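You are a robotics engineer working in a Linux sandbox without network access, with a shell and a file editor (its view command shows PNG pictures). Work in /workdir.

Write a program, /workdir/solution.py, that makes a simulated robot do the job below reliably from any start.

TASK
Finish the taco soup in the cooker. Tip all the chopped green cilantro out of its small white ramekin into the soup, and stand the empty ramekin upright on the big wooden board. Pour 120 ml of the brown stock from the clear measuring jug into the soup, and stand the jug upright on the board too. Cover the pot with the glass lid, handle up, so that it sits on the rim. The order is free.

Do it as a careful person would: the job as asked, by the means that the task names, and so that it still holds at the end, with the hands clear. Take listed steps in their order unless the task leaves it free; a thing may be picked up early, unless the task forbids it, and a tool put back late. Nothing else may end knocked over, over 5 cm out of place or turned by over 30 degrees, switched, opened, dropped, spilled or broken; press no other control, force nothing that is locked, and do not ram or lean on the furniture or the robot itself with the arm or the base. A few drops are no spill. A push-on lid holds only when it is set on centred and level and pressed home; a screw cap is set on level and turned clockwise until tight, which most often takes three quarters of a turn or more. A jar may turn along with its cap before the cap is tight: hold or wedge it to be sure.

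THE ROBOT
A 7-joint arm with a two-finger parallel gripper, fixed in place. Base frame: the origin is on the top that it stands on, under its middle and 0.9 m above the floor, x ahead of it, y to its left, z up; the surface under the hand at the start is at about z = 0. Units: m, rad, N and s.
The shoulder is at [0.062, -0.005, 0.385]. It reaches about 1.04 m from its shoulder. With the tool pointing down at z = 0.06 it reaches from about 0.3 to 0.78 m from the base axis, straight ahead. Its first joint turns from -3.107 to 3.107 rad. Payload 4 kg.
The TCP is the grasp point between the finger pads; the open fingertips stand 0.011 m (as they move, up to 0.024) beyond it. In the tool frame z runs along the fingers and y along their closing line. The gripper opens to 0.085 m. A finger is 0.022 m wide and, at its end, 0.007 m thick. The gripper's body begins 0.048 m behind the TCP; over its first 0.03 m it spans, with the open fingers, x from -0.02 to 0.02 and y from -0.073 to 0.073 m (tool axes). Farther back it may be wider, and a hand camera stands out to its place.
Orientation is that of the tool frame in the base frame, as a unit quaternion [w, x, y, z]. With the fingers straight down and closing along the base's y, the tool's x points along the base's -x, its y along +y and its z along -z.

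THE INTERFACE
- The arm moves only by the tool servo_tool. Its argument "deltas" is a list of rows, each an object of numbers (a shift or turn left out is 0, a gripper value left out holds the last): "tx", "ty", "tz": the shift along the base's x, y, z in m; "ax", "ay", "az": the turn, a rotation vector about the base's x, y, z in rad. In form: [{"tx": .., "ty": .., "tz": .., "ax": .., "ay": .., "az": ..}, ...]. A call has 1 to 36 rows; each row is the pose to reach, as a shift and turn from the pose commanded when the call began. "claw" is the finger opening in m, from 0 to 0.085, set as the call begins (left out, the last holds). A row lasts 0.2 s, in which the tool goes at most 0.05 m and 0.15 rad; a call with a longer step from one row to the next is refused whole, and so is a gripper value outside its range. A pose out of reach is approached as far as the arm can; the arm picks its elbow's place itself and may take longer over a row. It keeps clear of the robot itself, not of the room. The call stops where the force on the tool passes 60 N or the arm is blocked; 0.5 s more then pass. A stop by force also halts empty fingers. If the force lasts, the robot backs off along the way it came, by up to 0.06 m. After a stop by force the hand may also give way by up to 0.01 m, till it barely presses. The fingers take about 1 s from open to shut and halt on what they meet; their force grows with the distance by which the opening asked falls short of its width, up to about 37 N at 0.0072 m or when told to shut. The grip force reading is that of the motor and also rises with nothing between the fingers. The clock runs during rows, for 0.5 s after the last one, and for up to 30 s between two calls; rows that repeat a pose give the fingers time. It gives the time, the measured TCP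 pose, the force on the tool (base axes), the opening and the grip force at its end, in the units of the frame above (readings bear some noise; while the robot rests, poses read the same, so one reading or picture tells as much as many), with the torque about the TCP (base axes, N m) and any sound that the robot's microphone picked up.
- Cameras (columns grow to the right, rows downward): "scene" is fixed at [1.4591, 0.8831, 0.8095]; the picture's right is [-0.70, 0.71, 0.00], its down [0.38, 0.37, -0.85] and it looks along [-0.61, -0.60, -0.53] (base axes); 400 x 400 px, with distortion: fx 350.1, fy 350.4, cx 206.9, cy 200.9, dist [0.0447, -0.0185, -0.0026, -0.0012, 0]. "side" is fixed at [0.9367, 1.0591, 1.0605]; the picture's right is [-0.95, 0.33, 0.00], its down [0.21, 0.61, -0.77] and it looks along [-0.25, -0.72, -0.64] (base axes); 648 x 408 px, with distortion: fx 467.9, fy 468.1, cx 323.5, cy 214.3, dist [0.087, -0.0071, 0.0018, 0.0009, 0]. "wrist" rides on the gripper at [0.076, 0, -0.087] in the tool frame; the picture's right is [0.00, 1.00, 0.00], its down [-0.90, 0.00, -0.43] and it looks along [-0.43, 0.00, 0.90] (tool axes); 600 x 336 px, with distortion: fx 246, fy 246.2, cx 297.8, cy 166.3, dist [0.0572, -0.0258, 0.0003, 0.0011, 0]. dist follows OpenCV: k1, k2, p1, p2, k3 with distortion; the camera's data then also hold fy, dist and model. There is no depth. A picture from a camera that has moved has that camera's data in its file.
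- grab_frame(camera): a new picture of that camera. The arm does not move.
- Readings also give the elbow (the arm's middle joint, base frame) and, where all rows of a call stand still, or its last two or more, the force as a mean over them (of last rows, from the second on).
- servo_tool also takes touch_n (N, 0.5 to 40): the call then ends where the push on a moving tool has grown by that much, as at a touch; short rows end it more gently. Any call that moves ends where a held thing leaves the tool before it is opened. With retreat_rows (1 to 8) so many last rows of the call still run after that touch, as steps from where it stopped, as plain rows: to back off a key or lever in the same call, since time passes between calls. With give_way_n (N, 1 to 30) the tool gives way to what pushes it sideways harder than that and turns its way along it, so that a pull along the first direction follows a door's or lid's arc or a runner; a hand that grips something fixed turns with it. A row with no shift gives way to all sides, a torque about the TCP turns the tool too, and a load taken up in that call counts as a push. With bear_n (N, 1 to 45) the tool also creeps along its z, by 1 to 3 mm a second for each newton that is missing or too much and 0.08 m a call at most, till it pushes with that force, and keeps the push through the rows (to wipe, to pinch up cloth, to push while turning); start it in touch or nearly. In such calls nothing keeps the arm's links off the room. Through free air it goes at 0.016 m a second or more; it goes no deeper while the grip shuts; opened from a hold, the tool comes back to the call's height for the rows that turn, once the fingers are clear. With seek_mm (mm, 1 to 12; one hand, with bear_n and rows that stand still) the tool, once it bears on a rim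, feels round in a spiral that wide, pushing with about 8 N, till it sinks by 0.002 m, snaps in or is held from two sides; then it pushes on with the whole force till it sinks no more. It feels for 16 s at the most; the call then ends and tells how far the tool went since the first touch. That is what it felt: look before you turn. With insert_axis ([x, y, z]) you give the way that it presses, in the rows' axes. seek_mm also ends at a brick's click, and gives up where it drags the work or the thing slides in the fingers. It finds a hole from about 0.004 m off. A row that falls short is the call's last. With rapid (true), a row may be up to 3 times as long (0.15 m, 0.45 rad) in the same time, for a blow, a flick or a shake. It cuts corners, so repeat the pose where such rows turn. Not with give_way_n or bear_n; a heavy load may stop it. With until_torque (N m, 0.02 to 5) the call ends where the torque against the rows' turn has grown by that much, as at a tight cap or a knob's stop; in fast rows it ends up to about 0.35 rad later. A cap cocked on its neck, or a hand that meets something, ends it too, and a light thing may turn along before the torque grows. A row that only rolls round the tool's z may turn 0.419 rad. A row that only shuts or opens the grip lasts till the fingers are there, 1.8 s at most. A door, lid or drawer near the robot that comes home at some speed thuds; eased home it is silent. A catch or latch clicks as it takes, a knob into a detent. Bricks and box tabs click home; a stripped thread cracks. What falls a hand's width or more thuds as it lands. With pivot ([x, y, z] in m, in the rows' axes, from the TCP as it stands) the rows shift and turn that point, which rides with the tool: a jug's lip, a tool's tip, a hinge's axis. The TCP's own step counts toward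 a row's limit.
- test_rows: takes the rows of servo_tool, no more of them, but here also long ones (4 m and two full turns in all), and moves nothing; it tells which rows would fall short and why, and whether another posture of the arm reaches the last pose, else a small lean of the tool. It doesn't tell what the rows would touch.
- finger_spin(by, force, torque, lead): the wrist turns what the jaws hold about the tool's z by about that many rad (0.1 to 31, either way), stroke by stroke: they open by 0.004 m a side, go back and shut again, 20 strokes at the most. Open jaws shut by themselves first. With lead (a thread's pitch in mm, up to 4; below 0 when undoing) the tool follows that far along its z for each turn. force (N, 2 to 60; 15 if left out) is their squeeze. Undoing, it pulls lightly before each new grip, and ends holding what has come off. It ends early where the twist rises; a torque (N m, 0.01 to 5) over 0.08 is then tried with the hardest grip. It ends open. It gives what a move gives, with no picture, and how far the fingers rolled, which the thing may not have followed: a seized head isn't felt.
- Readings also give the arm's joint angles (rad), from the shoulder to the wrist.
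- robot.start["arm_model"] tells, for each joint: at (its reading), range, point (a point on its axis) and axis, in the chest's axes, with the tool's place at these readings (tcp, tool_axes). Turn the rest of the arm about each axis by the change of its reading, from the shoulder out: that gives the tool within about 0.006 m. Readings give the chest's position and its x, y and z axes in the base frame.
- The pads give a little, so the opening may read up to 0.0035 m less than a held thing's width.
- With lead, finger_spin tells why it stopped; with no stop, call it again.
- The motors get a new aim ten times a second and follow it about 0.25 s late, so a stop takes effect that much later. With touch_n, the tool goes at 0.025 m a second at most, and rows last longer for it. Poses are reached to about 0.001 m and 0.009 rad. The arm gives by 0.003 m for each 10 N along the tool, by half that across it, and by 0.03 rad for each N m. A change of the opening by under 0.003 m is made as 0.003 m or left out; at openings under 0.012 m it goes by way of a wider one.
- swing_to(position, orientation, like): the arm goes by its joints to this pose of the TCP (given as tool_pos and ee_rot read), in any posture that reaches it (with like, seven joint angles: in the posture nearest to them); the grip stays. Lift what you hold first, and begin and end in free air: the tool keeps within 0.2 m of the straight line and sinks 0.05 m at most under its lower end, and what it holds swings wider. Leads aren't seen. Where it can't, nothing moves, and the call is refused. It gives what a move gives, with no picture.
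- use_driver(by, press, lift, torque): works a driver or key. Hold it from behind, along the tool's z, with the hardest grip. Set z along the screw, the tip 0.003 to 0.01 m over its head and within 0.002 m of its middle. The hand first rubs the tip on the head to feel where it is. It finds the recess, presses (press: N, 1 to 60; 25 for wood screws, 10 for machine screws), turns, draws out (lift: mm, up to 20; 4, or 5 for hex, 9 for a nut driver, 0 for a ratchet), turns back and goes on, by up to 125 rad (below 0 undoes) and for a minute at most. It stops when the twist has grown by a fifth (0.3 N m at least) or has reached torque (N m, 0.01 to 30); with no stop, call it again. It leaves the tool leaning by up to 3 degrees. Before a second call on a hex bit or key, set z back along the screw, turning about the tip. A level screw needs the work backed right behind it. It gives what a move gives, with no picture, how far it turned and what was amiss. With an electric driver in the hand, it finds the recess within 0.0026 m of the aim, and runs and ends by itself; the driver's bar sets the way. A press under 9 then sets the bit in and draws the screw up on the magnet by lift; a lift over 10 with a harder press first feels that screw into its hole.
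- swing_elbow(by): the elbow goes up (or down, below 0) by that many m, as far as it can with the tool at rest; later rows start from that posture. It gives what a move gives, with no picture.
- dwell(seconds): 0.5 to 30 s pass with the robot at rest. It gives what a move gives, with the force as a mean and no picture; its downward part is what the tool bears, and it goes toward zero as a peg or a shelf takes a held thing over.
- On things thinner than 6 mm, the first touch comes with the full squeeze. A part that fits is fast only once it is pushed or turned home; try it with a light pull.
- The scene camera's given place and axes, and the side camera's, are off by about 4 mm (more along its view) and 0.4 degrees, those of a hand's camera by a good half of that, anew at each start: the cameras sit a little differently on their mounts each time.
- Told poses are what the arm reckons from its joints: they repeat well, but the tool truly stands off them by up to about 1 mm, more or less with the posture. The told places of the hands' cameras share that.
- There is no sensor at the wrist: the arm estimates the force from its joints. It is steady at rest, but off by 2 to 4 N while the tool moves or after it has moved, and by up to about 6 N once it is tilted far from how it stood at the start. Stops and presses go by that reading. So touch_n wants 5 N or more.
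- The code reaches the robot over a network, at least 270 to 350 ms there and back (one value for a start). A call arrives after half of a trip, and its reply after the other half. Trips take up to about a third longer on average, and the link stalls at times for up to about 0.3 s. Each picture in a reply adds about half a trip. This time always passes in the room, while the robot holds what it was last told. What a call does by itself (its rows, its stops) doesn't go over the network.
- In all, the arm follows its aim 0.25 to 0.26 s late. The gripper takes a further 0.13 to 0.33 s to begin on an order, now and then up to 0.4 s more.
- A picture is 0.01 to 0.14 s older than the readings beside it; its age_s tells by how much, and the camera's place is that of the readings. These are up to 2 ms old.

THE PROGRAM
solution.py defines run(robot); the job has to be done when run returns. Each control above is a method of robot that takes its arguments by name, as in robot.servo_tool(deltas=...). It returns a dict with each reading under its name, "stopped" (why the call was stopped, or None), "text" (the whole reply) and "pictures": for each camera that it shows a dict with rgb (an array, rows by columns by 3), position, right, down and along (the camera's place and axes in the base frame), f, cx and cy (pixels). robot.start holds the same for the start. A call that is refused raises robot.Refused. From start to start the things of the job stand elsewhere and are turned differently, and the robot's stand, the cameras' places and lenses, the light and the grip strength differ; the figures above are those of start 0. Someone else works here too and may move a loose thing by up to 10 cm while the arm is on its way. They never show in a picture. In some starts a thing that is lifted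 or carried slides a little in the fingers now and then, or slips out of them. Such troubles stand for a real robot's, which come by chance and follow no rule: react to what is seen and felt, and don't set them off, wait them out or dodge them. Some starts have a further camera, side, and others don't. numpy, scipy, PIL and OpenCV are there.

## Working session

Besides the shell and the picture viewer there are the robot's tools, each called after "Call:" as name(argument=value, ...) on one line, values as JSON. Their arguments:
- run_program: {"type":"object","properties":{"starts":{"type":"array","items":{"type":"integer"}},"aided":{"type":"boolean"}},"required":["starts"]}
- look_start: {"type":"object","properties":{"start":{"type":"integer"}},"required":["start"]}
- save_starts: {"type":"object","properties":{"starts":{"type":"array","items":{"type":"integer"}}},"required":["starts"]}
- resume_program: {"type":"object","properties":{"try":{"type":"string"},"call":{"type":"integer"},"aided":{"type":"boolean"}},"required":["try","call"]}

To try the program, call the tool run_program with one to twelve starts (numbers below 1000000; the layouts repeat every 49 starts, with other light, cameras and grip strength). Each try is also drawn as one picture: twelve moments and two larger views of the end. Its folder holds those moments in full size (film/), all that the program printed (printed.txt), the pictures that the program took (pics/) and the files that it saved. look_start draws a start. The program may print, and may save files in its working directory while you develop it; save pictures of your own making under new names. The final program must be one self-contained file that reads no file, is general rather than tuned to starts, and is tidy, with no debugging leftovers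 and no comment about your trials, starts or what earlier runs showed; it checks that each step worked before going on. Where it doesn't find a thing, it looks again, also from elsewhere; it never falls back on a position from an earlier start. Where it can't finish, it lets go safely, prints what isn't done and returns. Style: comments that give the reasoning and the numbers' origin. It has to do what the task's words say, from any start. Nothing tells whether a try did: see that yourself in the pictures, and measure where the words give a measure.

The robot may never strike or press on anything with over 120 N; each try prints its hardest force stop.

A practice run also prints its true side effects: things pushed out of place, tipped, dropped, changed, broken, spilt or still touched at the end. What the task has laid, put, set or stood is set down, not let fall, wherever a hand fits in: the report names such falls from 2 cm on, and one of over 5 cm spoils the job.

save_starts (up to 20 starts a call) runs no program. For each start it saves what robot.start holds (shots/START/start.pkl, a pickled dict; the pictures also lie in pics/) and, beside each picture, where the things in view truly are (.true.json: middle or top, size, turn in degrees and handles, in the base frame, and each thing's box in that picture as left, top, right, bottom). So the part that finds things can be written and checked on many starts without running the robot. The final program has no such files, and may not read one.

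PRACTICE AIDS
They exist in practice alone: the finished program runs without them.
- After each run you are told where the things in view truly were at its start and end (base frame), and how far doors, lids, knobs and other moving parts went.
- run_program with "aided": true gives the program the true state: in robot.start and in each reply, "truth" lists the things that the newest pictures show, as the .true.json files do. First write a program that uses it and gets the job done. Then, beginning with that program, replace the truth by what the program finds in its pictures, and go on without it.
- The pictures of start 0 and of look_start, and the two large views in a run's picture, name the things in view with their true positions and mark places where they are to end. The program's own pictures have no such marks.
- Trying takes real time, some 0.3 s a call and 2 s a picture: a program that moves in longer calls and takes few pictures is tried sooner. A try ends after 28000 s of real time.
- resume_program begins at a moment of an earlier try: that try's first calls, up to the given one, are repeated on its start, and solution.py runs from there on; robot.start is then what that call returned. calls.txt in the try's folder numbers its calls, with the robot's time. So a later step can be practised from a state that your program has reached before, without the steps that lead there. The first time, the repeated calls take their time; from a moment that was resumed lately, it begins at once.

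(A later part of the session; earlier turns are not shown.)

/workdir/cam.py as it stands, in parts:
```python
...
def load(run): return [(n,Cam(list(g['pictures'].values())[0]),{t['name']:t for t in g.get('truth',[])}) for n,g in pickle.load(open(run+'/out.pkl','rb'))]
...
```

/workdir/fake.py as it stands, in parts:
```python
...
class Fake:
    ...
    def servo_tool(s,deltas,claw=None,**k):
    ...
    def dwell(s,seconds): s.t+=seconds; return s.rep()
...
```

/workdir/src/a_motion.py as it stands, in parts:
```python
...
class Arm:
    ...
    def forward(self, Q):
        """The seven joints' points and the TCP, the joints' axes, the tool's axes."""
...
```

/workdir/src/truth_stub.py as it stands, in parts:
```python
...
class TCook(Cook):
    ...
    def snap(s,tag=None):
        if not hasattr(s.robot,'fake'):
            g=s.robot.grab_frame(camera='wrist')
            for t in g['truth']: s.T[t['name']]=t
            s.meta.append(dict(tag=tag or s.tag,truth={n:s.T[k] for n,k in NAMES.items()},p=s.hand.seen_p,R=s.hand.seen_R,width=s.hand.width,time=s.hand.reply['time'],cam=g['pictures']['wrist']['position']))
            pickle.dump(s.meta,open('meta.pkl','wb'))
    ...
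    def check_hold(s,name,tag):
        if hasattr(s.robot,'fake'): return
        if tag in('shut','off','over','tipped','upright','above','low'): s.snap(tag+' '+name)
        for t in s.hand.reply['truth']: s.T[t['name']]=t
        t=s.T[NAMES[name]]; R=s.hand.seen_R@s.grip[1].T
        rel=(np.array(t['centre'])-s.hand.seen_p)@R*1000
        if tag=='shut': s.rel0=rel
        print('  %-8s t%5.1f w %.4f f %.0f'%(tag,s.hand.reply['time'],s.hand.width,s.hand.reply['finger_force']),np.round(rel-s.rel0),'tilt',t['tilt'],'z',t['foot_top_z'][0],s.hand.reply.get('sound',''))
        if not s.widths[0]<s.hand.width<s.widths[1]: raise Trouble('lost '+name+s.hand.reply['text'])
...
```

Call:
run_program(starts=[0,1,26,43], aided=true)

```text
start 0: the program crashed; ended at 236 s after 78 calls; force stops 0; side effects: jug tipped; spilled 155 ml or g; something was spilt; picture: runs/010_start0/film.png
truly, at the start (base frame, m): cilantro ramekin middle [0.588, 0.103, 0.023], turned 140.0 degrees; cooker pot middle [0.55, -0.15, 0.14], turned 180.0 degrees; wooden board middle [1.027, -0.044, 0.016], turned -177.0 degrees; measuring jug middle [0.902, 0.358, 0.073], turned 66.0 degrees; glass lid middle [0.051, 0.385, 0.04], turned 1.0 degrees; cooker pot rim top [0.55, -0.15, 0.193], turned 180.0 degrees
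truly, at the end (base frame, m): cilantro ramekin middle [0.909, -0.051, 0.055], turned 176.0 degrees; cooker pot middle [0.55, -0.15, 0.14], turned 180.0 degrees; wooden board middle [1.027, -0.044, 0.016], turned -177.0 degrees; measuring jug middle [0.895, -0.206, 0.088], turned -7.0 degrees; glass lid middle [0.051, 0.385, 0.04], turned 1.0 degrees; cooker pot rim top [0.55, -0.15, 0.193], turned 180.0 degrees; pepper scrap middle [0.86, -0.088, 0.034], turned -160.0 degrees; fluted teaspoon middle [0.811, 0.004, 0.038], turned -111.0 degrees; cilantro leaf middle [1.009, 0.0, 0.037], turned -173.0 degrees; cilantro leaf middle [0.984, 0.028, 0.034], turned 176.0 degrees; cilantro leaf middle [1.014, 0.003, 0.034], turned -124.0 degrees; cilantro leaf middle [0.949, 0.079, 0.039], turned -135.0 degrees; cilantro leaf middle [1.043, -0.021, 0.034], turned -115.0 degrees; cilantro leaf middle [0.993, 0.068, 0.044], turned -142.0 degrees; cilantro leaf middle [0.96, 0.073, 0.033], turned -130.0 degrees; cilantro leaf middle [1.022, 0.043, 0.04], turned -127.0 degrees
truly, parts that move: cooker dial turns from 0 (shut) to 180 (open) degrees: 180 at the start, 180 to 180 on the way, 180 at the end
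ramekin 279 ease 0.95 cost 0.57 around 120 lean -52 [ 0.907 -0.05 ]
TROUBLE the arm fell short (stopped in row 6: the held thing left the tool; the commanded pose is now the measured one)
ramekin 274 ease 0.95 cost 0.47 around 120 lean -52 [ 0.907 -0.05 ]
jug 571 ease 1.00 cost 0.48 around -120 lean -42 [ 0.881 -0.122]
TROUBLE the arm fell short (out of reach)
Traceback (most recent call last):
  File "solution.py", line 816, in run
    try: f(); break
         ~^^
  File "solution.py", line 712, in pour_stock
    self.stand_on_board("jug", JUG, plan)
    ~~~~~~~~~~~~~~~~~~~^^^^^^^^^^^^^^^^^^
  File "solution.py", line 677, in stand_on_board
    self.lower_and_release(name, down, 0.03, STANDOFF * UP)
    ~~~~~~~~~~~~~~~~~~~~~~^^^^^^^^^^^^^^^^^^^^^^^^^^^^^^^^^
  File "solution.py", line 665, in lower_and_release
    self.carry(down + [0, 0, 0.02, 0, 0], speed=0.025)
    ~~~~~~~~~~^^^^^^^^^^^^^^^^^^^^^^^^^^^^^^^^^^^^^^^^
  File "solution.py", line 618, in carry
    return self.hand.follow(*tool_pose(path, *self.grip), **options)
           ~~~~~~~~~~~~~~~~^^^^^^^^^^^^^^^^^^^^^^^^^^^^^^^^^^^^^^^^^
  File "solution.py", line 373, in follow
    raise Trouble(f"the arm fell short ({self.reply['stopped'] or 'out of reach'})")
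<run_path>.Trouble: the arm fell short (out of reach)

During handling of the above exception, another exception occurred:

Traceback (most recent call last):
  File "solution.py", line 818, in run
    print('TROUBLE',e); c.hand.jaws(0.04); c.hand.move(c.hand.p+0.06*UP)
                                           ~~~~~~~~~~~^^^^^^^^^^^^^^^^^^
  File "solution.py", line 384, in move
    return self.follow([p], [self.R if R is None else R], **options)
           ~~~~~~~~~~~^^^^^^^^^^^^^^^^^^^^^^^^^^^^^^^^^^^^^^^^^^^^^^
  File "solution.py", line 373, in follow
    raise Trouble(f"the arm fell short ({self.reply['stopped'] or 'out of reach'})")
<run_path>.Trouble: the arm fell short (out of reach)

start 1: the program crashed; ended at 262 s after 83 calls; force stops 0; side effects: none; picture: runs/010_start1/film.png
truly, at the start (base frame, m): cilantro ramekin middle [0.769, 0.263, 0.023], turned 20.0 degrees; cooker pot middle [0.6, 0.5, 0.14], turned 0.0 degrees; wooden board middle [0.123, 0.393, 0.016], turned 3.0 degrees; measuring jug middle [0.533, -0.038, 0.073], turned -124.0 degrees; glass lid middle [0.9, 0.02, 0.04], turned 0.0 degrees; cooker pot rim top [0.6, 0.5, 0.193], turned 0.0 degrees; fluted teaspoon middle [0.339, 0.346, 0.038], turned 69.0 degrees; cilantro leaf middle [0.141, 0.349, 0.037], turned 7.0 degrees; cilantro leaf middle [0.166, 0.321, 0.034], turned -4.0 degrees; cilantro leaf middle [0.157, 0.282, 0.044], turned 38.0 degrees; cilantro leaf middle [0.201, 0.271, 0.039], turned 45.0 degrees; cilantro leaf middle [0.136, 0.347, 0.034], turned 56.0 degrees; cilantro leaf middle [0.128, 0.306, 0.04], turned 53.0 degrees; cilantro leaf middle [0.19, 0.277, 0.033], turned 50.0 degrees; cilantro leaf middle [0.155, 0.278, 0.04],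 turned -7.0 degrees; cilantro leaf middle [0.141, 0.301, 0.036], turned -64.0 degrees
truly, at the end (base frame, m): cilantro ramekin middle [0.117, 0.524, 0.055], turned 81.0 degrees; cooker pot middle [0.6, 0.5, 0.14], turned 0.0 degrees; wooden board middle [0.123, 0.393, 0.016], turned 3.0 degrees; measuring jug middle [0.242, 0.503, 0.105], turned -36.0 degrees; glass lid middle [0.896, 0.018, 0.04], turned 0.0 degrees; cooker pot rim top [0.6, 0.5, 0.193], turned 0.0 degrees; bamboo spatula middle [0.941, 0.379, 0.004], turned 99.0 degrees
truly, parts that move: cooker dial turns from 0 (shut) to 180 (open) degrees: 180 at the start, 180 to 180 on the way, 180 at the end; cilantro stem turns from -100 (shut) to 100 (open) degrees: -0.3 at the start, -0.3 to -0.3 on the way, -0.3 at the end; cilantro stem tip turns from -100 (shut) to 100 (open) degrees: -0.3 at the start, -0.9 to -0.3 on the way, -0.9 at the end
ramekin 420 ease 0.85 cost 0.49 around -150 lean 52 [0.196 0.527]
jug 643 ease 1.00 cost 0.38 around 135 lean 30 [0.227 0.519]
lid 78 ease 1.00 cost 0.17 around 352 lean 28 [0.6 0.5]
TROUBLE the arm fell short (out of reach)
Traceback (most recent call last):
  File "solution.py", line 816, in run
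    try: f(); break
         ~^^
  File "solution.py", line 742, in cover_pot
    plan = self.lift("lid", self.take("lid", plans, 0.034, LID_WIDTHS), CLEAR_Z + 0.01)
  File "solution.py", line 655, in lift
    self.carry(plan.off[0], speed=0.006)
    ~~~~~~~~~~^^^^^^^^^^^^^^^^^^^^^^^^^^
  File "solution.py", line 618, in carry
    return self.hand.follow(*tool_pose(path, *self.grip), **options)
           ~~~~~~~~~~~~~~~~^^^^^^^^^^^^^^^^^^^^^^^^^^^^^^^^^^^^^^^^^
  File "solution.py", line 373, in follow
    raise Trouble(f"the arm fell short ({self.reply['stopped'] or 'out of reach'})")
<run_path>.Trouble: the arm fell short (out of reach)

During handling of the above exception, another exception occurred:

Traceback (most recent call last):
  File "solution.py", line 818, in run
    print('TROUBLE',e); c.hand.jaws(0.04); c.hand.move(c.hand.p+0.06*UP)
                                           ~~~~~~~~~~~^^^^^^^^^^^^^^^^^^
  File "solution.py", line 384, in move
    return self.follow([p], [self.R if R is None else R], **options)
           ~~~~~~~~~~~^^^^^^^^^^^^^^^^^^^^^^^^^^^^^^^^^^^^^^^^^^^^^^
  File "solution.py", line 373, in follow
    raise Trouble(f"the arm fell short ({self.reply['stopped'] or 'out of reach'})")
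<run_path>.Trouble: the arm fell short (out of reach)

start 26: the program crashed; ended at 261 s after 85 calls; force stops 0; side effects: none; picture: runs/010_start26/film.png
truly, at the start (base frame, m): cilantro ramekin middle [0.262, -0.779, 0.023], turned 85.0 degrees; cooker pot middle [0.5, -0.6, 0.14], turned -90.0 degrees; wooden board middle [0.393, -0.123, 0.016], turned -87.0 degrees; measuring jug middle [-0.001, -0.251, 0.073], turned 171.0 degrees; glass lid middle [-0.018, -0.842, 0.04], turned -1.0 degrees; cooker pot rim top [0.5, -0.6, 0.193], turned -90.0 degrees
truly, at the end (base frame, m): cilantro ramekin middle [0.523, -0.117, 0.055], turned -179.0 degrees; cooker pot middle [0.5, -0.6, 0.14], turned -90.0 degrees; wooden board middle [0.393, -0.123, 0.016], turned -87.0 degrees; measuring jug middle [0.552, -0.273, 0.105], turned -36.0 degrees; glass lid middle [-0.019, -0.84, 0.04], turned -1.0 degrees; cooker pot rim top [0.5, -0.6, 0.193], turned -90.0 degrees; bamboo spatula middle [0.379, -0.941, 0.004], turned 9.0 degrees
truly, parts that move: cooker dial turns from 0 (shut) to 180 (open) degrees: 180 at the start, 180 to 180 on the way, 180 at the end; cilantro stem turns from -100 (shut) to 100 (open) degrees: -0.3 at the start, -2 to -0.3 on the way, -2 at the end; cilantro stem tip turns from -100 (shut) to 100 (open) degrees: -0.3 at the start, -0.3 to -0.3 on the way, -0.3 at the end; dial turns from 0 (shut) to 355 (open) degrees: 0 at the start, 0 to 0 on the way, 0 at the end
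ramekin 727 ease 0.85 cost 0.50 around -150 lean 52 [ 0.523 -0.116]
jug 955 ease 0.94 cost 0.47 around -105 lean -30 [ 0.531 -0.266]
lid 81 ease 1.00 cost 0.54 around 248 lean 28 [ 0.5 -0.6]
TROUBLE the arm fell short (out of reach)
Traceback (most recent call last):
  File "solution.py", line 816, in run
    try: f(); break
         ~^^
  File "solution.py", line 742, in cover_pot
    plan = self.lift("lid", self.take("lid", plans, 0.034, LID_WIDTHS), CLEAR_Z + 0.01)
  File "solution.py", line 655, in lift
    self.carry(plan.off[0], speed=0.006)
    ~~~~~~~~~~^^^^^^^^^^^^^^^^^^^^^^^^^^
  File "solution.py", line 618, in carry
    return self.hand.follow(*tool_pose(path, *self.grip), **options)
           ~~~~~~~~~~~~~~~~^^^^^^^^^^^^^^^^^^^^^^^^^^^^^^^^^^^^^^^^^
  File "solution.py", line 373, in follow
    raise Trouble(f"the arm fell short ({self.reply['stopped'] or 'out of reach'})")
<run_path>.Trouble: the arm fell short (out of reach)

During handling of the above exception, another exception occurred:

Traceback (most recent call last):
  File "solution.py", line 818, in run
    print('TROUBLE',e); c.hand.jaws(0.04); c.hand.move(c.hand.p+0.06*UP)
                                           ~~~~~~~~~~~^^^^^^^^^^^^^^^^^^
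  File "solution.py", line 384, in move
    return self.follow([p], [self.R if R is None else R], **options)
           ~~~~~~~~~~~^^^^^^^^^^^^^^^^^^^^^^^^^^^^^^^^^^^^^^^^^^^^^^
  File "solution.py", line 373, in follow
    raise Trouble(f"the arm fell short ({self.reply['stopped'] or 'out of reach'})")
<run_path>.Trouble: the arm fell short (out of reach)

start 43: the program ran to its end; ended at 291 s after 92 calls; force stops 0; side effects: none; picture: runs/010_start43/film.png
truly, at the start (base frame, m): cilantro ramekin middle [0.516, 0.171, 0.023], turned 105.0 degrees; cooker pot middle [0.55, -0.15, 0.14], turned 180.0 degrees; wooden board middle [1.027, -0.044, 0.016], turned -177.0 degrees; measuring jug middle [0.901, 0.331, 0.073], turned -149.0 degrees; glass lid middle [0.119, 0.32, 0.04], turned 93.0 degrees; cooker pot rim top [0.55, -0.15, 0.193], turned 180.0 degrees
truly, at the end (base frame, m): cilantro ramekin middle [0.909, -0.048, 0.055], turned 135.0 degrees; cooker pot middle [0.55, -0.15, 0.14], turned 180.0 degrees; wooden board middle [1.027, -0.044, 0.016], turned -177.0 degrees; measuring jug middle [0.87, -0.202, 0.105], turned -121.0 degrees; glass lid middle [0.549, -0.149, 0.233], turned 0.0 degrees; cooker pot rim top [0.55, -0.15, 0.193], turned 180.0 degrees; multi-cooker middle [0.548, -0.148, 0.097], turned 180.0 degrees; cooker dial middle [0.583, 0.031, 0.082], turned to 180.0 degrees (shut 0.0, open 180.0)
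truly, parts that move: cooker dial turns from 0 (shut) to 180 (open) degrees: 180 at the start, 180 to 180 on the way, 180 at the end; dial turns from 0 (shut) to 355 (open) degrees: 0 at the start, 0 to 0 on the way, 0 at the end; top right island unit drawer slides from 0 (shut) to 475 (open) mm: 0 at the start, 0 to 0 on the way, 0 at the end
ramekin 271 ease 0.92 cost 0.61 around 120 lean -52 [ 0.907 -0.05 ]
jug 995 ease 0.85 cost 0.50 around -135 lean 42 [ 0.874 -0.182]
lid 199 ease 0.72 cost 0.35 around 82 lean 15 [ 0.55 -0.15]
```

```bash
cd /workdir; tail -n 12 runs/010_start1/calls.txt | cut -c1-400; echo; tail -n 8 runs/010_start0/calls.txt | cut -c1-400; ls runs/010_start0 runs/010_start0/film
```

```text
72 227.1 s servo_tool
73 235.8 s swing_to
74 238.3 s servo_tool
75 241.0 s servo_tool
76 243.9 s swing_to
77 247.1 s servo_tool
78 248.2 s servo_tool
79 251.7 s servo_tool
80 254.5 s servo_tool
81 256.6 s servo_tool
82 259.5 s servo_tool
83 261.4 s servo_tool

70 213.2 s servo_tool
71 217.0 s dwell
72 221.8 s servo_tool
73 226.0 s servo_tool
74 228.4 s servo_tool
75 230.2 s servo_tool
76 233.7 s servo_tool
77 235.6 s servo_tool
runs/010_start0:
calls.txt
film
film.png
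pics
printed.txt
solution.py

runs/010_start0/film:
00_0s.png
01_22s.png
02_37s.png
03_64s.png
04_77s.png
05_96s.png
06_110s.png
07_136s.png
08_156s.png
09_187s.png
10_209s.png
11_236s.png
```

View /workdir/runs/010_start0/film.png

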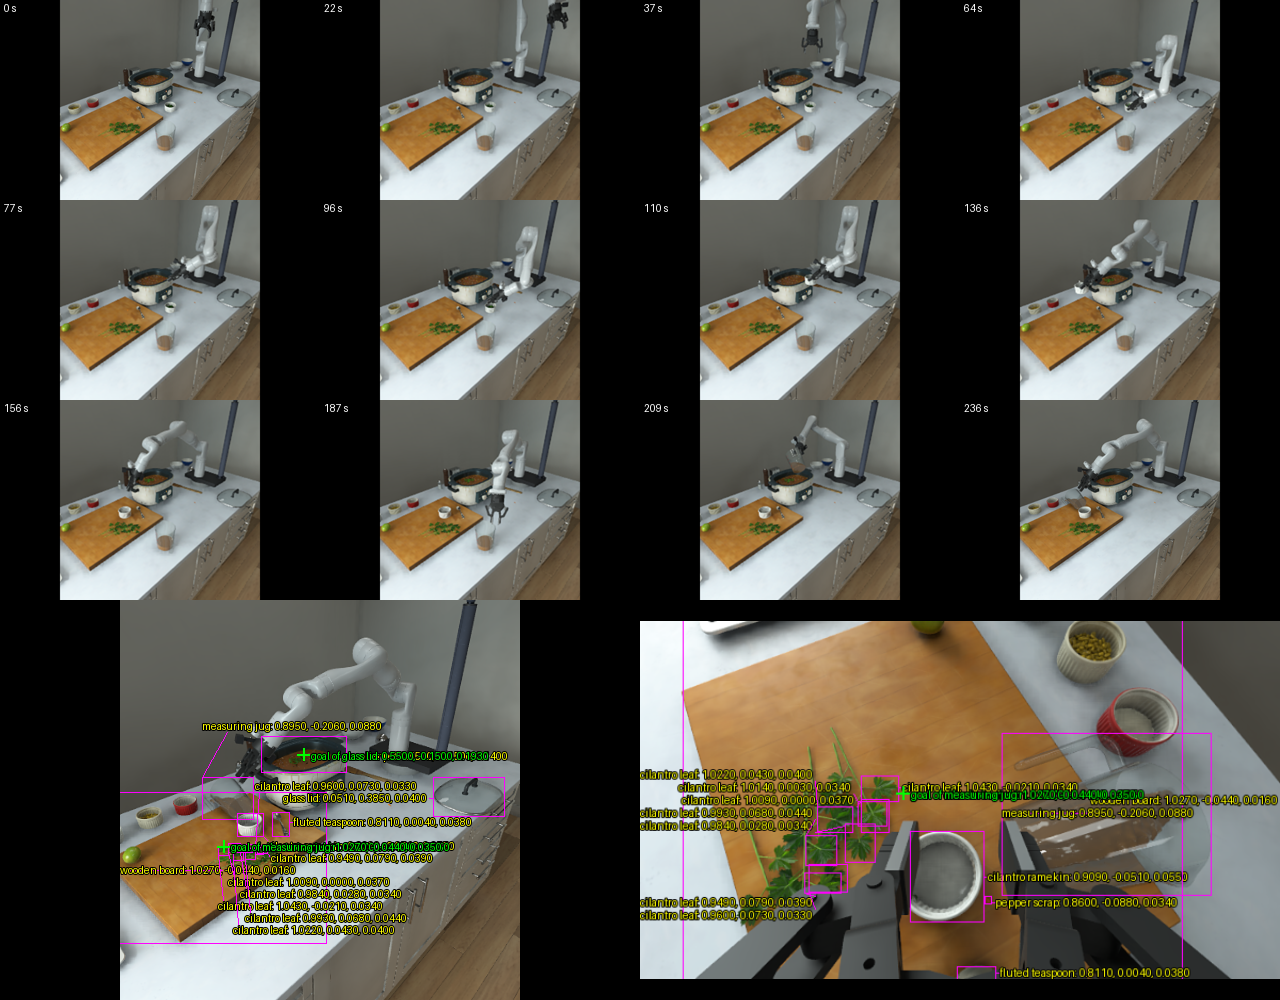

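```bash
cd /workdir && sed -i "s/not hasattr(s.robot,'fake')/not hasattr(type(s.robot),'fake')/; s/if hasattr(s.robot,'fake')/if hasattr(type(s.robot),'fake')/" src/truth_stub.py && cat > solution.py <<'E'
def run(robot):
    print(list(robot.start.keys())); print(robot.start['text'][:700])
    robot.grab_frame(camera='wrist')
    r=robot.servo_tool(deltas=[{"tz":0.0}]*6,claw=0.0); print(r['text'][:600])
    robot.grab_frame(camera='wrist')
    r=robot.servo_tool(deltas=[{"tz":0.003*i} for i in range(1,6)]); print(r['text'][:600])
    r=robot.servo_tool(deltas=[{"tz":0.01*i} for i in range(1,4)]); print(r['text'][:600])
    print([t for t in r['truth'] if 'lid' in t['name']])
    robot.grab_frame(camera='wrist')
    r=robot.dwell(seconds=2); print(r['text'][:600])
    g=robot.grab_frame(camera='side')
    print([t for t in g['truth'] if 'lid' in t['name']])
E
```

```text
(no output)
```

Call:
resume_program(try="010_start1", call=79, aided=true)

```text
start 1: the program ran to its end; ended at 264 s after 8 calls; force stops 0; side effects: pot lid is still touched; picture: runs/011_start1/film.png
truly, at the start (base frame, m): cilantro ramekin middle [0.769, 0.263, 0.023], turned 20.0 degrees; cooker pot middle [0.6, 0.5, 0.14], turned 0.0 degrees; wooden board middle [0.123, 0.393, 0.016], turned 3.0 degrees; measuring jug middle [0.533, -0.038, 0.073], turned -124.0 degrees; glass lid middle [0.9, 0.02, 0.04], turned 0.0 degrees; cooker pot rim top [0.6, 0.5, 0.193], turned 0.0 degrees; fluted teaspoon middle [0.339, 0.346, 0.038], turned 69.0 degrees; cilantro leaf middle [0.141, 0.349, 0.037], turned 7.0 degrees; cilantro leaf middle [0.166, 0.321, 0.034], turned -4.0 degrees; cilantro leaf middle [0.157, 0.282, 0.044], turned 38.0 degrees; cilantro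 leaf middle [0.201, 0.271, 0.039], turned 45.0 degrees; cilantro leaf middle [0.136, 0.347, 0.034], turned 56.0 degrees; cilantro leaf middle [0.128, 0.306, 0.04], turned 53.0 degrees; cilantro leaf middle [0.19, 0.277, 0.033], turned 50.0 degrees; cilantro leaf middle [0.155, 0.278, 0.04], turned -7.0 degrees; cilantro leaf middle [0.141, 0.301, 0.036], turned -64.0 degrees
truly, at the end (base frame, m): cilantro ramekin middle [0.117, 0.524, 0.055], turned 81.0 degrees; cooker pot middle [0.6, 0.5, 0.14], turned 0.0 degrees; wooden board middle [0.123, 0.393, 0.016], turned 3.0 degrees; measuring jug middle [0.242, 0.503, 0.105], turned -36.0 degrees; glass lid middle [0.886, 0.016, 0.04], turned 0.0 degrees; cooker pot rim top [0.6, 0.5, 0.193], turned 0.0 degrees; bamboo spatula middle [0.941, 0.379, 0.004], turned 99.0 degrees; cooker dial middle [0.567, 0.319, 0.082], turned to 180.0 degrees (shut 0.0, open 180.0)
truly, parts that move: cooker dial turns from 0 (shut) to 180 (open) degrees: 180 at the start, 180 to 180 on the way, 180 at the end; cilantro stem turns from -100 (shut) to 100 (open) degrees: -0.3 at the start, -0.3 to -0.3 on the way, -0.3 at the end; cilantro stem tip turns from -100 (shut) to 100 (open) degrees: -0.3 at the start, -0.9 to -0.3 on the way, -0.9 at the end

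joint angles: [0.173, 1.363, 0.429, 0.661, -0.436, 0.689, 0.112]
elbow: [0.4671, 0.065, 0.4689]
joints allow a turn about the tool's z of: [3.316, -3.316]
chest position: [0.0001, -0.0002, 0.3847]
chest axes: [[1.0, 0.0, 0.0], [0.0, 1.0, 0.0], [0.0, 0.0, 1.0]]
time: 255.1
tool_pos: [0.8994, 0.021, 0.0736]
ee_rot: [0.034, 0.97, 0.008, 0.24]
wrist_force: [-0.1, -0.3, 0.9]
mean force: [-0.3, -0.26, 1.26]
wrist_torque: [0.15, -0.34, 0.08]
width: 0.0155
finger_force: 31.8
joint angles: [0.173, 1.361, 0.428, 0.663, -0.436, 0.688, 0.113]
elbow: [0.4671, 0.065, 0.4699]
joints allow a turn about the tool's z of: [3.316, -3.316]
chest position: [0.0001, -0.0002, 0.3847]
chest axes: [[1.0, 0.0, 0.0], [0.0, 1.0, 0.0], [0.0, 0.0, 1.0]]
time: 257.4
tool_pos: [0.8957, 0.0194, 0.0739]
ee_rot: [0.035, 0.972, 0.008, 0.234]
wrist_force: [0.8, 0.9, -5.6]
wrist_torque: [-0.02, 0.12, -0.3]
width: 0.0155
finger_force: 32.2
joint angles: [0.173, 1.354, 0.428, 0.67, -0.433, 0.698, 0.113]
elbow: [0.466, 0.0649, 0.472]
joints allow a turn about the tool's z of: [3.316, -3.316]
chest position: [0.0002, -0.0002, 0.3847]
chest axes: [[1.0, 0.0, -0.0002], [0.0, 1.0, 0.0], [0.0002, 0.0, 1.0]]
time: 259.5
tool_pos: [0.8867, 0.0169, 0.0737]
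ee_rot: [0.038, 0.974, 0.01, 0.222]
wrist_force: [0.5, 0.3, -2.7]
wrist_torque: [0.16, 0.47, -0.19]
width: 0.0155
finger_force: 31.7
joint angles: [0.173, 1.342, 0.421, 0.689, -0.417, 0.717, 0.115]
elbow: [0.4648, 0.0652, 0.477]
joints allow a turn about the tool's z of: [3.316, -3.316]
chest position: [0.0001, -0.0002, 0.3847]
chest axes: [[1.0, 0.0, -0.0001], [0.0, 1.0, 0.0], [0.0001, 0.0, 1.0]]
stops so far: 1
stopped in row 3: the arm was blocked; the commanded pose is now the measured one
[{'name': 'glass lid', 'centre': [0.887, 0.016, 0.04], 'size': [0.32, 0.257, 0.081], 'yaw': 0.0, 'tilt': 0, 'foot_top_z': [0.0, 0.081], 'handles': [[0.887, 0.016, 0.07]]}]
time: 262.8
tool_pos: [0.886, 0.0169, 0.0741]
ee_rot: [0.038, 0.975, 0.009, 0.22]
wrist_force: [1.9, 0.4, -1.3]
mean force: [1.68, 0.38, -1.18]
wrist_torque: [0.05, -0.23, -0.1]
width: 0.0155
finger_force: 31.8
joint angles: [0.173, 1.342, 0.422, 0.686, -0.415, 0.721, 0.113]
elbow: [0.4648, 0.0652, 0.477]
chest position: [0.0001, -0.0002, 0.3847]
chest axes: [[1.0, 0.0, 0.0], [0.0, 1.0, 0.0], [0.0, 0.0, 1.0]]
stops so far: 1
[{'name': 'glass lid', 'centre': [0.886, 0.016, 0.04], 'size': [0.32, 0.257, 0.081], 'yaw': 0.0, 'tilt': 0, 'foot_top_z': [0.0, 0.081], 'handles': [[0.886, 0.016, 0.07]]}]
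```

View /workdir/runs/011_start1/film.png

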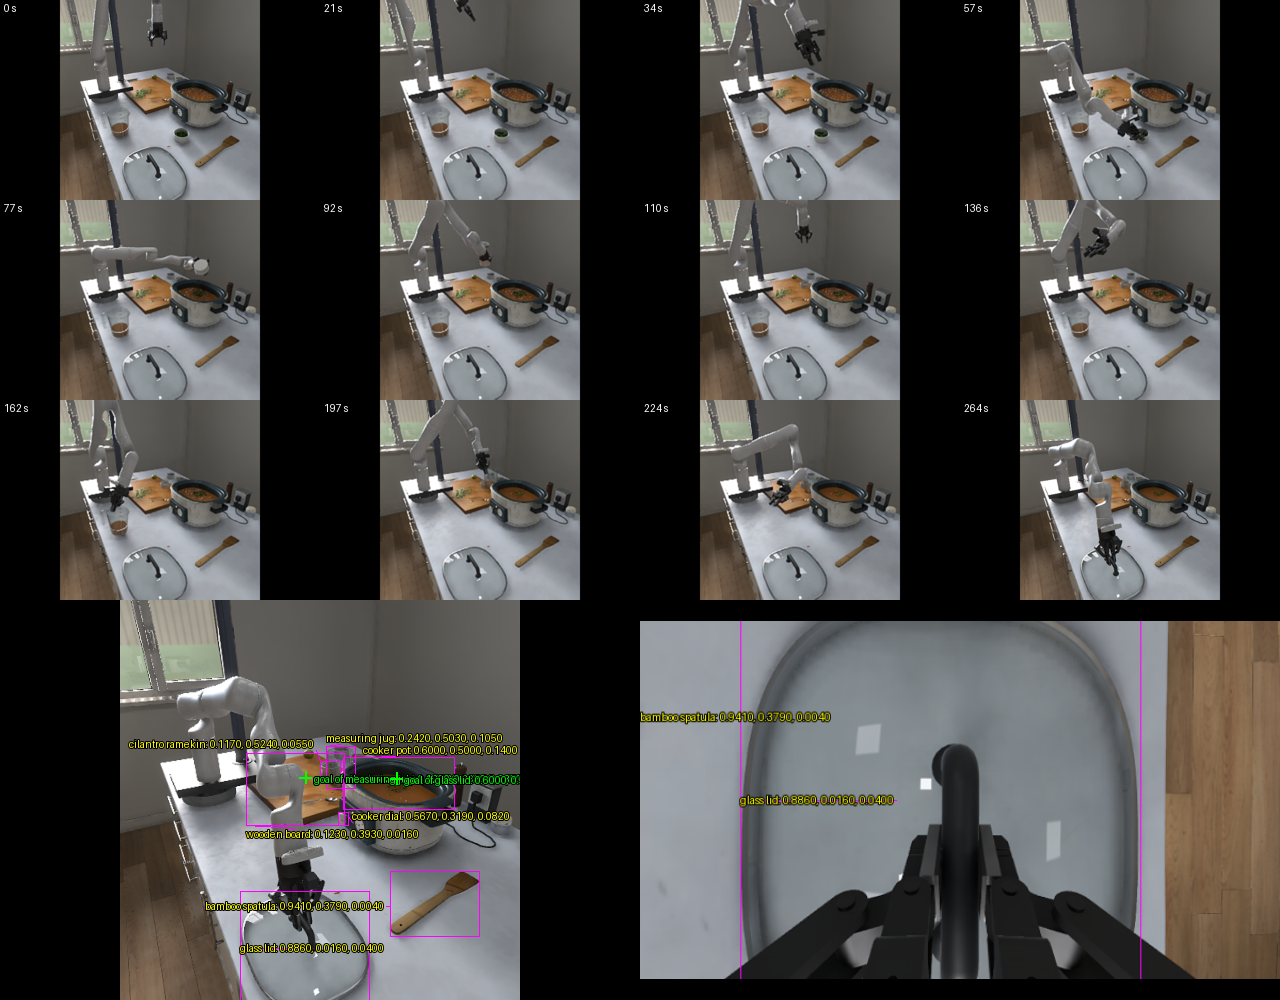

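```bash
cd /workdir; head -30 runs/011_start1/printed.txt | cut -c1-300; ls runs/011_start1/pics; python3 -c "
import pickle;s=pickle.load(open('shots/1/start.pkl','rb'));print(s['text'][:1500]);print(s['arm_model'])"
```

```text
['stopped', 'text', 'time', 'tool_pos', 'ee_rot', 'wrist_force', 'wrist_torque', 'width', 'finger_force', 'joint angles', 'elbow', "joints allow a turn about the tool's z of", 'chest position', 'chest axes', 'truth', 'pictures', 'arm_model']
time: 251.7
tool_pos: [0.8996, 0.0201, 0.0732]
ee_rot: [0.034, 0.97, 0.008, 0.24]
wrist_force: [-0.3, -0.9, 0.7]
wrist_torque: [0.12, -0.07, -0.14]
width: 0.0341
finger_force: 0.0
joint angles: [0.173, 1.363, 0.429, 0.661, -0.436, 0.689, 0.112]
elbow: [0.4671, 0.065, 0.4689]
joints allow a turn about the tool's z of: [3.316, -3.316]
chest position: [0.0001, -0.0002, 0.3847]
chest axes: [[1.0, 0.0, 0.0], [0.0, 1.0, 0.0], [0.0, 0.0, 1.0]]
time: 255.1
tool_pos: [0.8994, 0.021, 0.0736]
ee_rot: [0.034, 0.97, 0.008, 0.24]
wrist_force: [-0.1, -0.3, 0.9]
mean force: [-0.3, -0.26, 1.26]
wrist_torque: [0.15, -0.34, 0.08]
width: 0.0155
finger_force: 31.8
joint angles: [0.173, 1.361, 0.428, 0.663, -0.436, 0.688, 0.113]
elbow: [0.4671, 0.065, 0.4699]
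joints allow a turn about the tool's z of: [3.316, -3.316]
chest position: [0.0001, -0.0002, 0.3847]
chest axes: [[1.0, 0.0, 0.0], [0.0, 1.0, 0.0], [0.0, 0.0, 1.0]]
time: 257.4
tool_pos: [0.8957, 0.0194, 0.0739]
ee_rot: [0.035, 0.972, 0.008, 0.234]
wrist_force: [0.8, 0.9, -5.6]
109_wrist.json
109_wrist.png
111_wrist.json
111_wrist.png
114_wrist.json
114_wrist.png
116_side.json
116_side.png
time: 0.0
tool_pos: [0.2475, 0.3878, 0.4399]
ee_rot: [0.0, 0.0, 1.0, 0.001]
wrist_force: [0.0, 0.0, 0.0]
wrist_torque: [0.0, 0.0, 0.0]
width: 0.0853
finger_force: 0.0
joint angles: [1.115, 0.284, -0.002, 1.41, -0.002, 1.445, 2.025]
elbow: [0.1168, 0.104, 0.789]
chest position: [0.0001, -0.0002, 0.3847]
chest axes: [[1.0, 0.0, 0.0], [0.0, 1.0, 0.0], [0.0, 0.0, 1.0]]
{'at': [1.11527, 0.28501, -0.00157, 1.4104, -0.00087, 1.44478, 2.02441], 'range': [[-3.05433, 3.05433], [-2.19911, 2.19911], [-3.05433, 3.05433], [0.03491, 2.53073], [-3.05433, 3.05433], [-2.04204, 2.04204], [-3.05433, 3.05433]], 'point': [[0.06, 0.0, -0.1283], [0.0648, -0.0024, 0.0], [0.0966, 0.0479, 0.2019], [0.1169, 0.1038, 0.4038], [0.2018, 0.2925, 0.3779], [0.2478, 0.387, 0.3648], [0.2475, 0.3874, 0.1973]], 'axis': [[0.0, 0.0, 1.0], [-0.898, 0.4399, 0.0], [-0.1237, -0.2524, -0.9597], [-0.8987, 0.4386, 0.0004], [-0.4352, -0.8917, 0.1243], [-0.8986, 0.4387, 0.0013], [0.0005, -0.0019, 1.0]], 'slides': [False, False, False, False, False, False, False], 'tcp': [0.2474, 0.3877, 0.0553], 'tool_axes': [[-1.0, 0.0006, 0.0005], [0.0006, 1.0, 0.0019], [-0.0005, 0.0019, -1.0]]}
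```

```bash
cd /workdir && cat > solution.py <<'E'
def run(robot):
    def show(tag,r): print(tag,r['tool_pos'],r['wrist_force'],r['joint angles'],r['stopped'],[(t['centre'],t['tilt']) for t in r['truth'] if 'lid' in t['name']])
    r=robot.servo_tool(deltas=[{"tz":0.0}]*6,claw=0.0); show('shut',r)
    for k in range(7):
        z=r['tool_pos'][2]
        r=robot.servo_tool(deltas=[{"tx":-0.005*i} for i in range(1,5)]); show('drag',r)
        r=robot.servo_tool(deltas=[{"tz":0.002*i} for i in range(1,5)]+[{"tz":0.008}]*3); show('  up',r)
        r=robot.servo_tool(deltas=[{"tz":-0.002*i} for i in range(1,5)])
    r=robot.servo_tool(deltas=[{"tz":0.01*i} for i in range(1,9)]); show('high',r)
    r=robot.dwell(seconds=2); show('dwell',r)
    r=robot.servo_tool(deltas=[{"tz":-0.01*i} for i in range(1,4)]); 
    r=robot.dwell(seconds=2); show('dwell',r)
    for k in range(8):
        r=robot.servo_tool(deltas=[{"tx":0.005*i} for i in range(1,5)]+[{"tx":0.02}]*3); show('out',r)
        if r['tool_pos'][2]<0.08: break
E
```

```text
(no output)
```

Call:
resume_program(try="010_start1", call=79, aided=true)

```text
start 1: the program ran to its end; ended at 321 s after 33 calls; force stops 0; side effects: pot lid is still touched; picture: runs/012_start1/film.png
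truly, at the start (base frame, m): cilantro ramekin middle [0.769, 0.263, 0.023], turned 20.0 degrees; cooker pot middle [0.6, 0.5, 0.14], turned 0.0 degrees; wooden board middle [0.123, 0.393, 0.016], turned 3.0 degrees; measuring jug middle [0.533, -0.038, 0.073], turned -124.0 degrees; glass lid middle [0.9, 0.02, 0.04], turned 0.0 degrees; cooker pot rim top [0.6, 0.5, 0.193], turned 0.0 degrees; fluted teaspoon middle [0.339, 0.346, 0.038], turned 69.0 degrees; cilantro leaf middle [0.141, 0.349, 0.037], turned 7.0 degrees; cilantro leaf middle [0.166, 0.321, 0.034], turned -4.0 degrees; cilantro leaf middle [0.157, 0.282, 0.044], turned 38.0 degrees; cilantro leaf middle [0.201, 0.271, 0.039], turned 45.0 degrees; cilantro leaf middle [0.136, 0.347, 0.034], turned 56.0 degrees; cilantro leaf middle [0.128, 0.306, 0.04], turned 53.0 degrees; cilantro leaf middle [0.19, 0.277, 0.033], turned 50.0 degrees; cilantro leaf middle [0.155, 0.278, 0.04], turned -7.0 degrees; cilantro leaf middle [0.141, 0.301, 0.036], turned -64.0 degrees
truly, at the end (base frame, m): cilantro ramekin middle [0.117, 0.524, 0.055], turned 81.0 degrees; cooker pot middle [0.6, 0.5, 0.14], turned 0.0 degrees; wooden board middle [0.123, 0.393, 0.016], turned 3.0 degrees; measuring jug middle [0.242, 0.503, 0.105], turned -36.0 degrees; glass lid middle [0.883, 0.016, 0.043], turned 0.0 degrees; cooker pot rim top [0.6, 0.5, 0.193], turned 0.0 degrees; bamboo spatula middle [0.941, 0.379, 0.004], turned 99.0 degrees; cooker dial middle [0.567, 0.319, 0.082], turned to 180.0 degrees (shut 0.0, open 180.0)
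truly, parts that move: cooker dial turns from 0 (shut) to 180 (open) degrees: 180 at the start, 180 to 180 on the way, 180 at the end
351, 1.065, -0.438, 0.463, 0.213] None [([0.84, 0.019, 0.049], 0)]
drag [0.8194, 0.02, 0.0746] [1.0, 0.0, -8.0] [0.216, 1.159, 0.332, 1.166, -0.459, 0.391, 0.251] None [([0.82, 0.019, 0.042], 0)]
  up [0.8199, 0.0205, 0.0819] [0.4, 0.0, -8.6] [0.218, 1.148, 0.337, 1.168, -0.456, 0.401, 0.248] None [([0.821, 0.02, 0.049], 0)]
drag [0.8002, 0.0202, 0.0742] [0.9, -0.3, -8.1] [0.216, 1.122, 0.304, 1.262, -0.457, 0.328, 0.271] None [([0.801, 0.019, 0.041], 0)]
  up [0.8, 0.02, 0.0825] [-0.4, 0.2, -9.3] [0.218, 1.108, 0.309, 1.265, -0.454, 0.339, 0.269] None [([0.801, 0.019, 0.05], 0)]
drag [0.7802, 0.0203, 0.0741] [0.7, -0.1, -7.1] [0.213, 1.087, 0.276, 1.353, -0.456, 0.264, 0.29] None [([0.781, 0.019, 0.041], 0)]
  up [0.7801, 0.0202, 0.0816] [1.1, 0.3, -9.3] [0.215, 1.073, 0.281, 1.356, -0.452, 0.276, 0.286] None [([0.781, 0.019, 0.049], 0)]
drag [0.7592, 0.0206, 0.0739] [0.2, 0.3, -7.4] [0.206, 1.052, 0.244, 1.443, -0.452, 0.201, 0.305] None [([0.76, 0.02, 0.041], 0)]
  up [0.7595, 0.0201, 0.0815] [0.4, -0.2, -8.4] [0.209, 1.04, 0.251, 1.443, -0.449, 0.215, 0.302] None [([0.76, 0.019, 0.049], 0)]
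high [0.7601, 0.0194, 0.1543] [-1.0, -0.7, -8.9] [0.258, 0.918, 0.342, 1.442, -0.457, 0.358, 0.298] None [([0.761, 0.018, 0.122], 0)]
dwell [0.7602, 0.0199, 0.1542] [-0.2, 0.0, -8.6] [0.258, 0.92, 0.342, 1.442, -0.457, 0.36, 0.298] None [([0.761, 0.019, 0.122], 0)]
dwell [0.7598, 0.0199, 0.1247] [-0.5, -0.5, -7.4] [0.239, 0.967, 0.307, 1.447, -0.466, 0.298, 0.309] None [([0.76, 0.019, 0.092], 0)]
out [0.7797, 0.0201, 0.1238] [-1.9, -0.5, -8.5] [0.241, 1.004, 0.328, 1.361, -0.461, 0.353, 0.288] None [([0.78, 0.019, 0.091], 0)]
out [0.7994, 0.0199, 0.1241] [-0.1, -0.1, -8.4] [0.237, 1.04, 0.347, 1.271, -0.454, 0.41, 0.265] None [([0.8, 0.019, 0.091], 0)]
out [0.8199, 0.0203, 0.1244] [-1.8, -0.2, -8.3] [0.232, 1.08, 0.367, 1.171, -0.449, 0.469, 0.239] None [([0.821, 0.019, 0.092], 0)]
out [0.8398, 0.02, 0.1237] [-1.5, 0.2, -7.6] [0.223, 1.124, 0.384, 1.066, -0.442, 0.532, 0.213] None [([0.84, 0.019, 0.091], 0)]
out [0.8595, 0.0195, 0.1231] [-0.6, -0.3, -7.3] [0.211, 1.173, 0.4, 0.951, -0.435, 0.599, 0.183] None [([0.86, 0.019, 0.09], 0)]
out [0.8654, 0.0178, 0.081] [-0.5, -0.9, -7.4] [0.192, 1.283, 0.41, 0.805, -0.419, 0.689, 0.141] stopped in row 7: the arm was blocked; the commanded pose is now the measured one [([0.864, 0.017, 0.048], 2)]
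out [0.8831, 0.0168, 0.0753] [-0.4, -1.1, -7.5] [0.176, 1.34, 0.428, 0.682, -0.41, 0.74, 0.11] None [([0.883, 0.016, 0.042], 1)]
```

```bash
cd /workdir; cat runs/012_start1/printed.txt | cut -c1-220
```

```text
shut [0.8995, 0.0208, 0.073] [-1.1, 0.3, 2.5] [0.173, 1.361, 0.428, 0.663, -0.436, 0.688, 0.113] None [([0.9, 0.02, 0.04], 0)]
drag [0.88, 0.0198, 0.0731] [3.5, -0.4, 0.3] [0.192, 1.3, 0.401, 0.822, -0.442, 0.59, 0.157] None [([0.881, 0.019, 0.04], 0)]
  up [0.878, 0.0196, 0.0736] [-0.4, 0.3, -7.6] [0.19, 1.299, 0.401, 0.817, -0.44, 0.606, 0.155] None [([0.879, 0.019, 0.041], 0)]
drag [0.8601, 0.0202, 0.0732] [1.6, -0.2, -0.2] [0.202, 1.248, 0.374, 0.951, -0.443, 0.513, 0.19] None [([0.861, 0.019, 0.04], 0)]
  up [0.8592, 0.0199, 0.0769] [-0.6, 0.4, -10.2] [0.202, 1.243, 0.377, 0.944, -0.44, 0.532, 0.185] None [([0.86, 0.019, 0.044], 0)]
drag [0.8404, 0.0202, 0.0731] [3.8, -0.4, -0.9] [0.208, 1.203, 0.346, 1.065, -0.443, 0.442, 0.218] None [([0.841, 0.019, 0.04], 0)]
  up [0.8392, 0.0198, 0.0815] [-0.3, -0.5, -7.9] [0.209, 1.189, 0.351, 1.065, -0.438, 0.463, 0.213] None [([0.84, 0.019, 0.049], 0)]
drag [0.8194, 0.02, 0.0746] [1.0, 0.0, -8.0] [0.216, 1.159, 0.332, 1.166, -0.459, 0.391, 0.251] None [([0.82, 0.019, 0.042], 0)]
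  up [0.8199, 0.0205, 0.0819] [0.4, 0.0, -8.6] [0.218, 1.148, 0.337, 1.168, -0.456, 0.401, 0.248] None [([0.821, 0.02, 0.049], 0)]
drag [0.8002, 0.0202, 0.0742] [0.9, -0.3, -8.1] [0.216, 1.122, 0.304, 1.262, -0.457, 0.328, 0.271] None [([0.801, 0.019, 0.041], 0)]
  up [0.8, 0.02, 0.0825] [-0.4, 0.2, -9.3] [0.218, 1.108, 0.309, 1.265, -0.454, 0.339, 0.269] None [([0.801, 0.019, 0.05], 0)]
drag [0.7802, 0.0203, 0.0741] [0.7, -0.1, -7.1] [0.213, 1.087, 0.276, 1.353, -0.456, 0.264, 0.29] None [([0.781, 0.019, 0.041], 0)]
  up [0.7801, 0.0202, 0.0816] [1.1, 0.3, -9.3] [0.215, 1.073, 0.281, 1.356, -0.452, 0.276, 0.286] None [([0.781, 0.019, 0.049], 0)]
drag [0.7592, 0.0206, 0.0739] [0.2, 0.3, -7.4] [0.206, 1.052, 0.244, 1.443, -0.452, 0.201, 0.305] None [([0.76, 0.02, 0.041], 0)]
  up [0.7595, 0.0201, 0.0815] [0.4, -0.2, -8.4] [0.209, 1.04, 0.251, 1.443, -0.449, 0.215, 0.302] None [([0.76, 0.019, 0.049], 0)]
high [0.7601, 0.0194, 0.1543] [-1.0, -0.7, -8.9] [0.258, 0.918, 0.342, 1.442, -0.457, 0.358, 0.298] None [([0.761, 0.018, 0.122], 0)]
dwell [0.7602, 0.0199, 0.1542] [-0.2, 0.0, -8.6] [0.258, 0.92, 0.342, 1.442, -0.457, 0.36, 0.298] None [([0.761, 0.019, 0.122], 0)]
dwell [0.7598, 0.0199, 0.1247] [-0.5, -0.5, -7.4] [0.239, 0.967, 0.307, 1.447, -0.466, 0.298, 0.309] None [([0.76, 0.019, 0.092], 0)]
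out [0.7797, 0.0201, 0.1238] [-1.9, -0.5, -8.5] [0.241, 1.004, 0.328, 1.361, -0.461, 0.353, 0.288] None [([0.78, 0.019, 0.091], 0)]
out [0.7994, 0.0199, 0.1241] [-0.1, -0.1, -8.4] [0.237, 1.04, 0.347, 1.271, -0.454, 0.41, 0.265] None [([0.8, 0.019, 0.091], 0)]
out [0.8199, 0.0203, 0.1244] [-1.8, -0.2, -8.3] [0.232, 1.08, 0.367, 1.171, -0.449, 0.469, 0.239] None [([0.821, 0.019, 0.092], 0)]
out [0.8398, 0.02, 0.1237] [-1.5, 0.2, -7.6] [0.223, 1.124, 0.384, 1.066, -0.442, 0.532, 0.213] None [([0.84, 0.019, 0.091], 0)]
out [0.8595, 0.0195, 0.1231] [-0.6, -0.3, -7.3] [0.211, 1.173, 0.4, 0.951, -0.435, 0.599, 0.183] None [([0.86, 0.019, 0.09], 0)]
out [0.8654, 0.0178, 0.081] [-0.5, -0.9, -7.4] [0.192, 1.283, 0.41, 0.805, -0.419, 0.689, 0.141] stopped in row 7: the arm was blocked; the commanded pose is now the measured one [([0.864, 0.017, 0.048], 2)]
out [0.8831, 0.0168, 0.0753] [-0.4, -1.1, -7.5] [0.176, 1.34, 0.428, 0.682, -0.41, 0.74, 0.11] None [([0.883, 0.016, 0.042], 1)]
```

```bash
cd /workdir && python3 - <<'E'
import runpy,pickle,numpy as np
M=runpy.run_path('src/a_motion.py'); s=pickle.load(open('shots/1/start.pkl','rb')); arm=M['Arm'](s)
m=np.array([0,0,1.05,1.25,0.6,1.0,1.4,0.4])
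for q,l in (([0.202,1.243,0.377,0.944,-0.44,0.532,0.185],8.2),([0.211,1.173,0.4,0.951,-0.435,0.599,0.183],8.2),([0.209,1.189,0.351,1.065,-0.438,0.463,0.213],8.2),([0.19,1.299,0.401,0.817,-0.44,0.606,0.155],8.2),([0.173,1.361,0.428,0.663,-0.436,0.688,0.113],8.2),([0.173,1.361,0.428,0.663,-0.436,0.688,0.113],0),([0,1.57,0,0.03,0,0,0],0)):
    P,A,R=arm.forward(np.array([q])); w=9.81*m; w[7]+=l
    t=np.cross(P[0]-P[0,1],[0,0,-1])@A[0,1]@w
    print(np.round(P[0,7],3),l,round(t,2))
E
```

```text
[0.86  0.019 0.078] 8.2 36.16
[0.86  0.019 0.123] 8.2 35.91
[0.839 0.019 0.081] 8.2 35.18
[0.878 0.02  0.073] 8.2 37.08
[0.9   0.021 0.073] 8.2 38.08
[0.9   0.021 0.073] 0 31.27
[1.104e+00 1.000e-03 3.670e-01] 0 34.73
```

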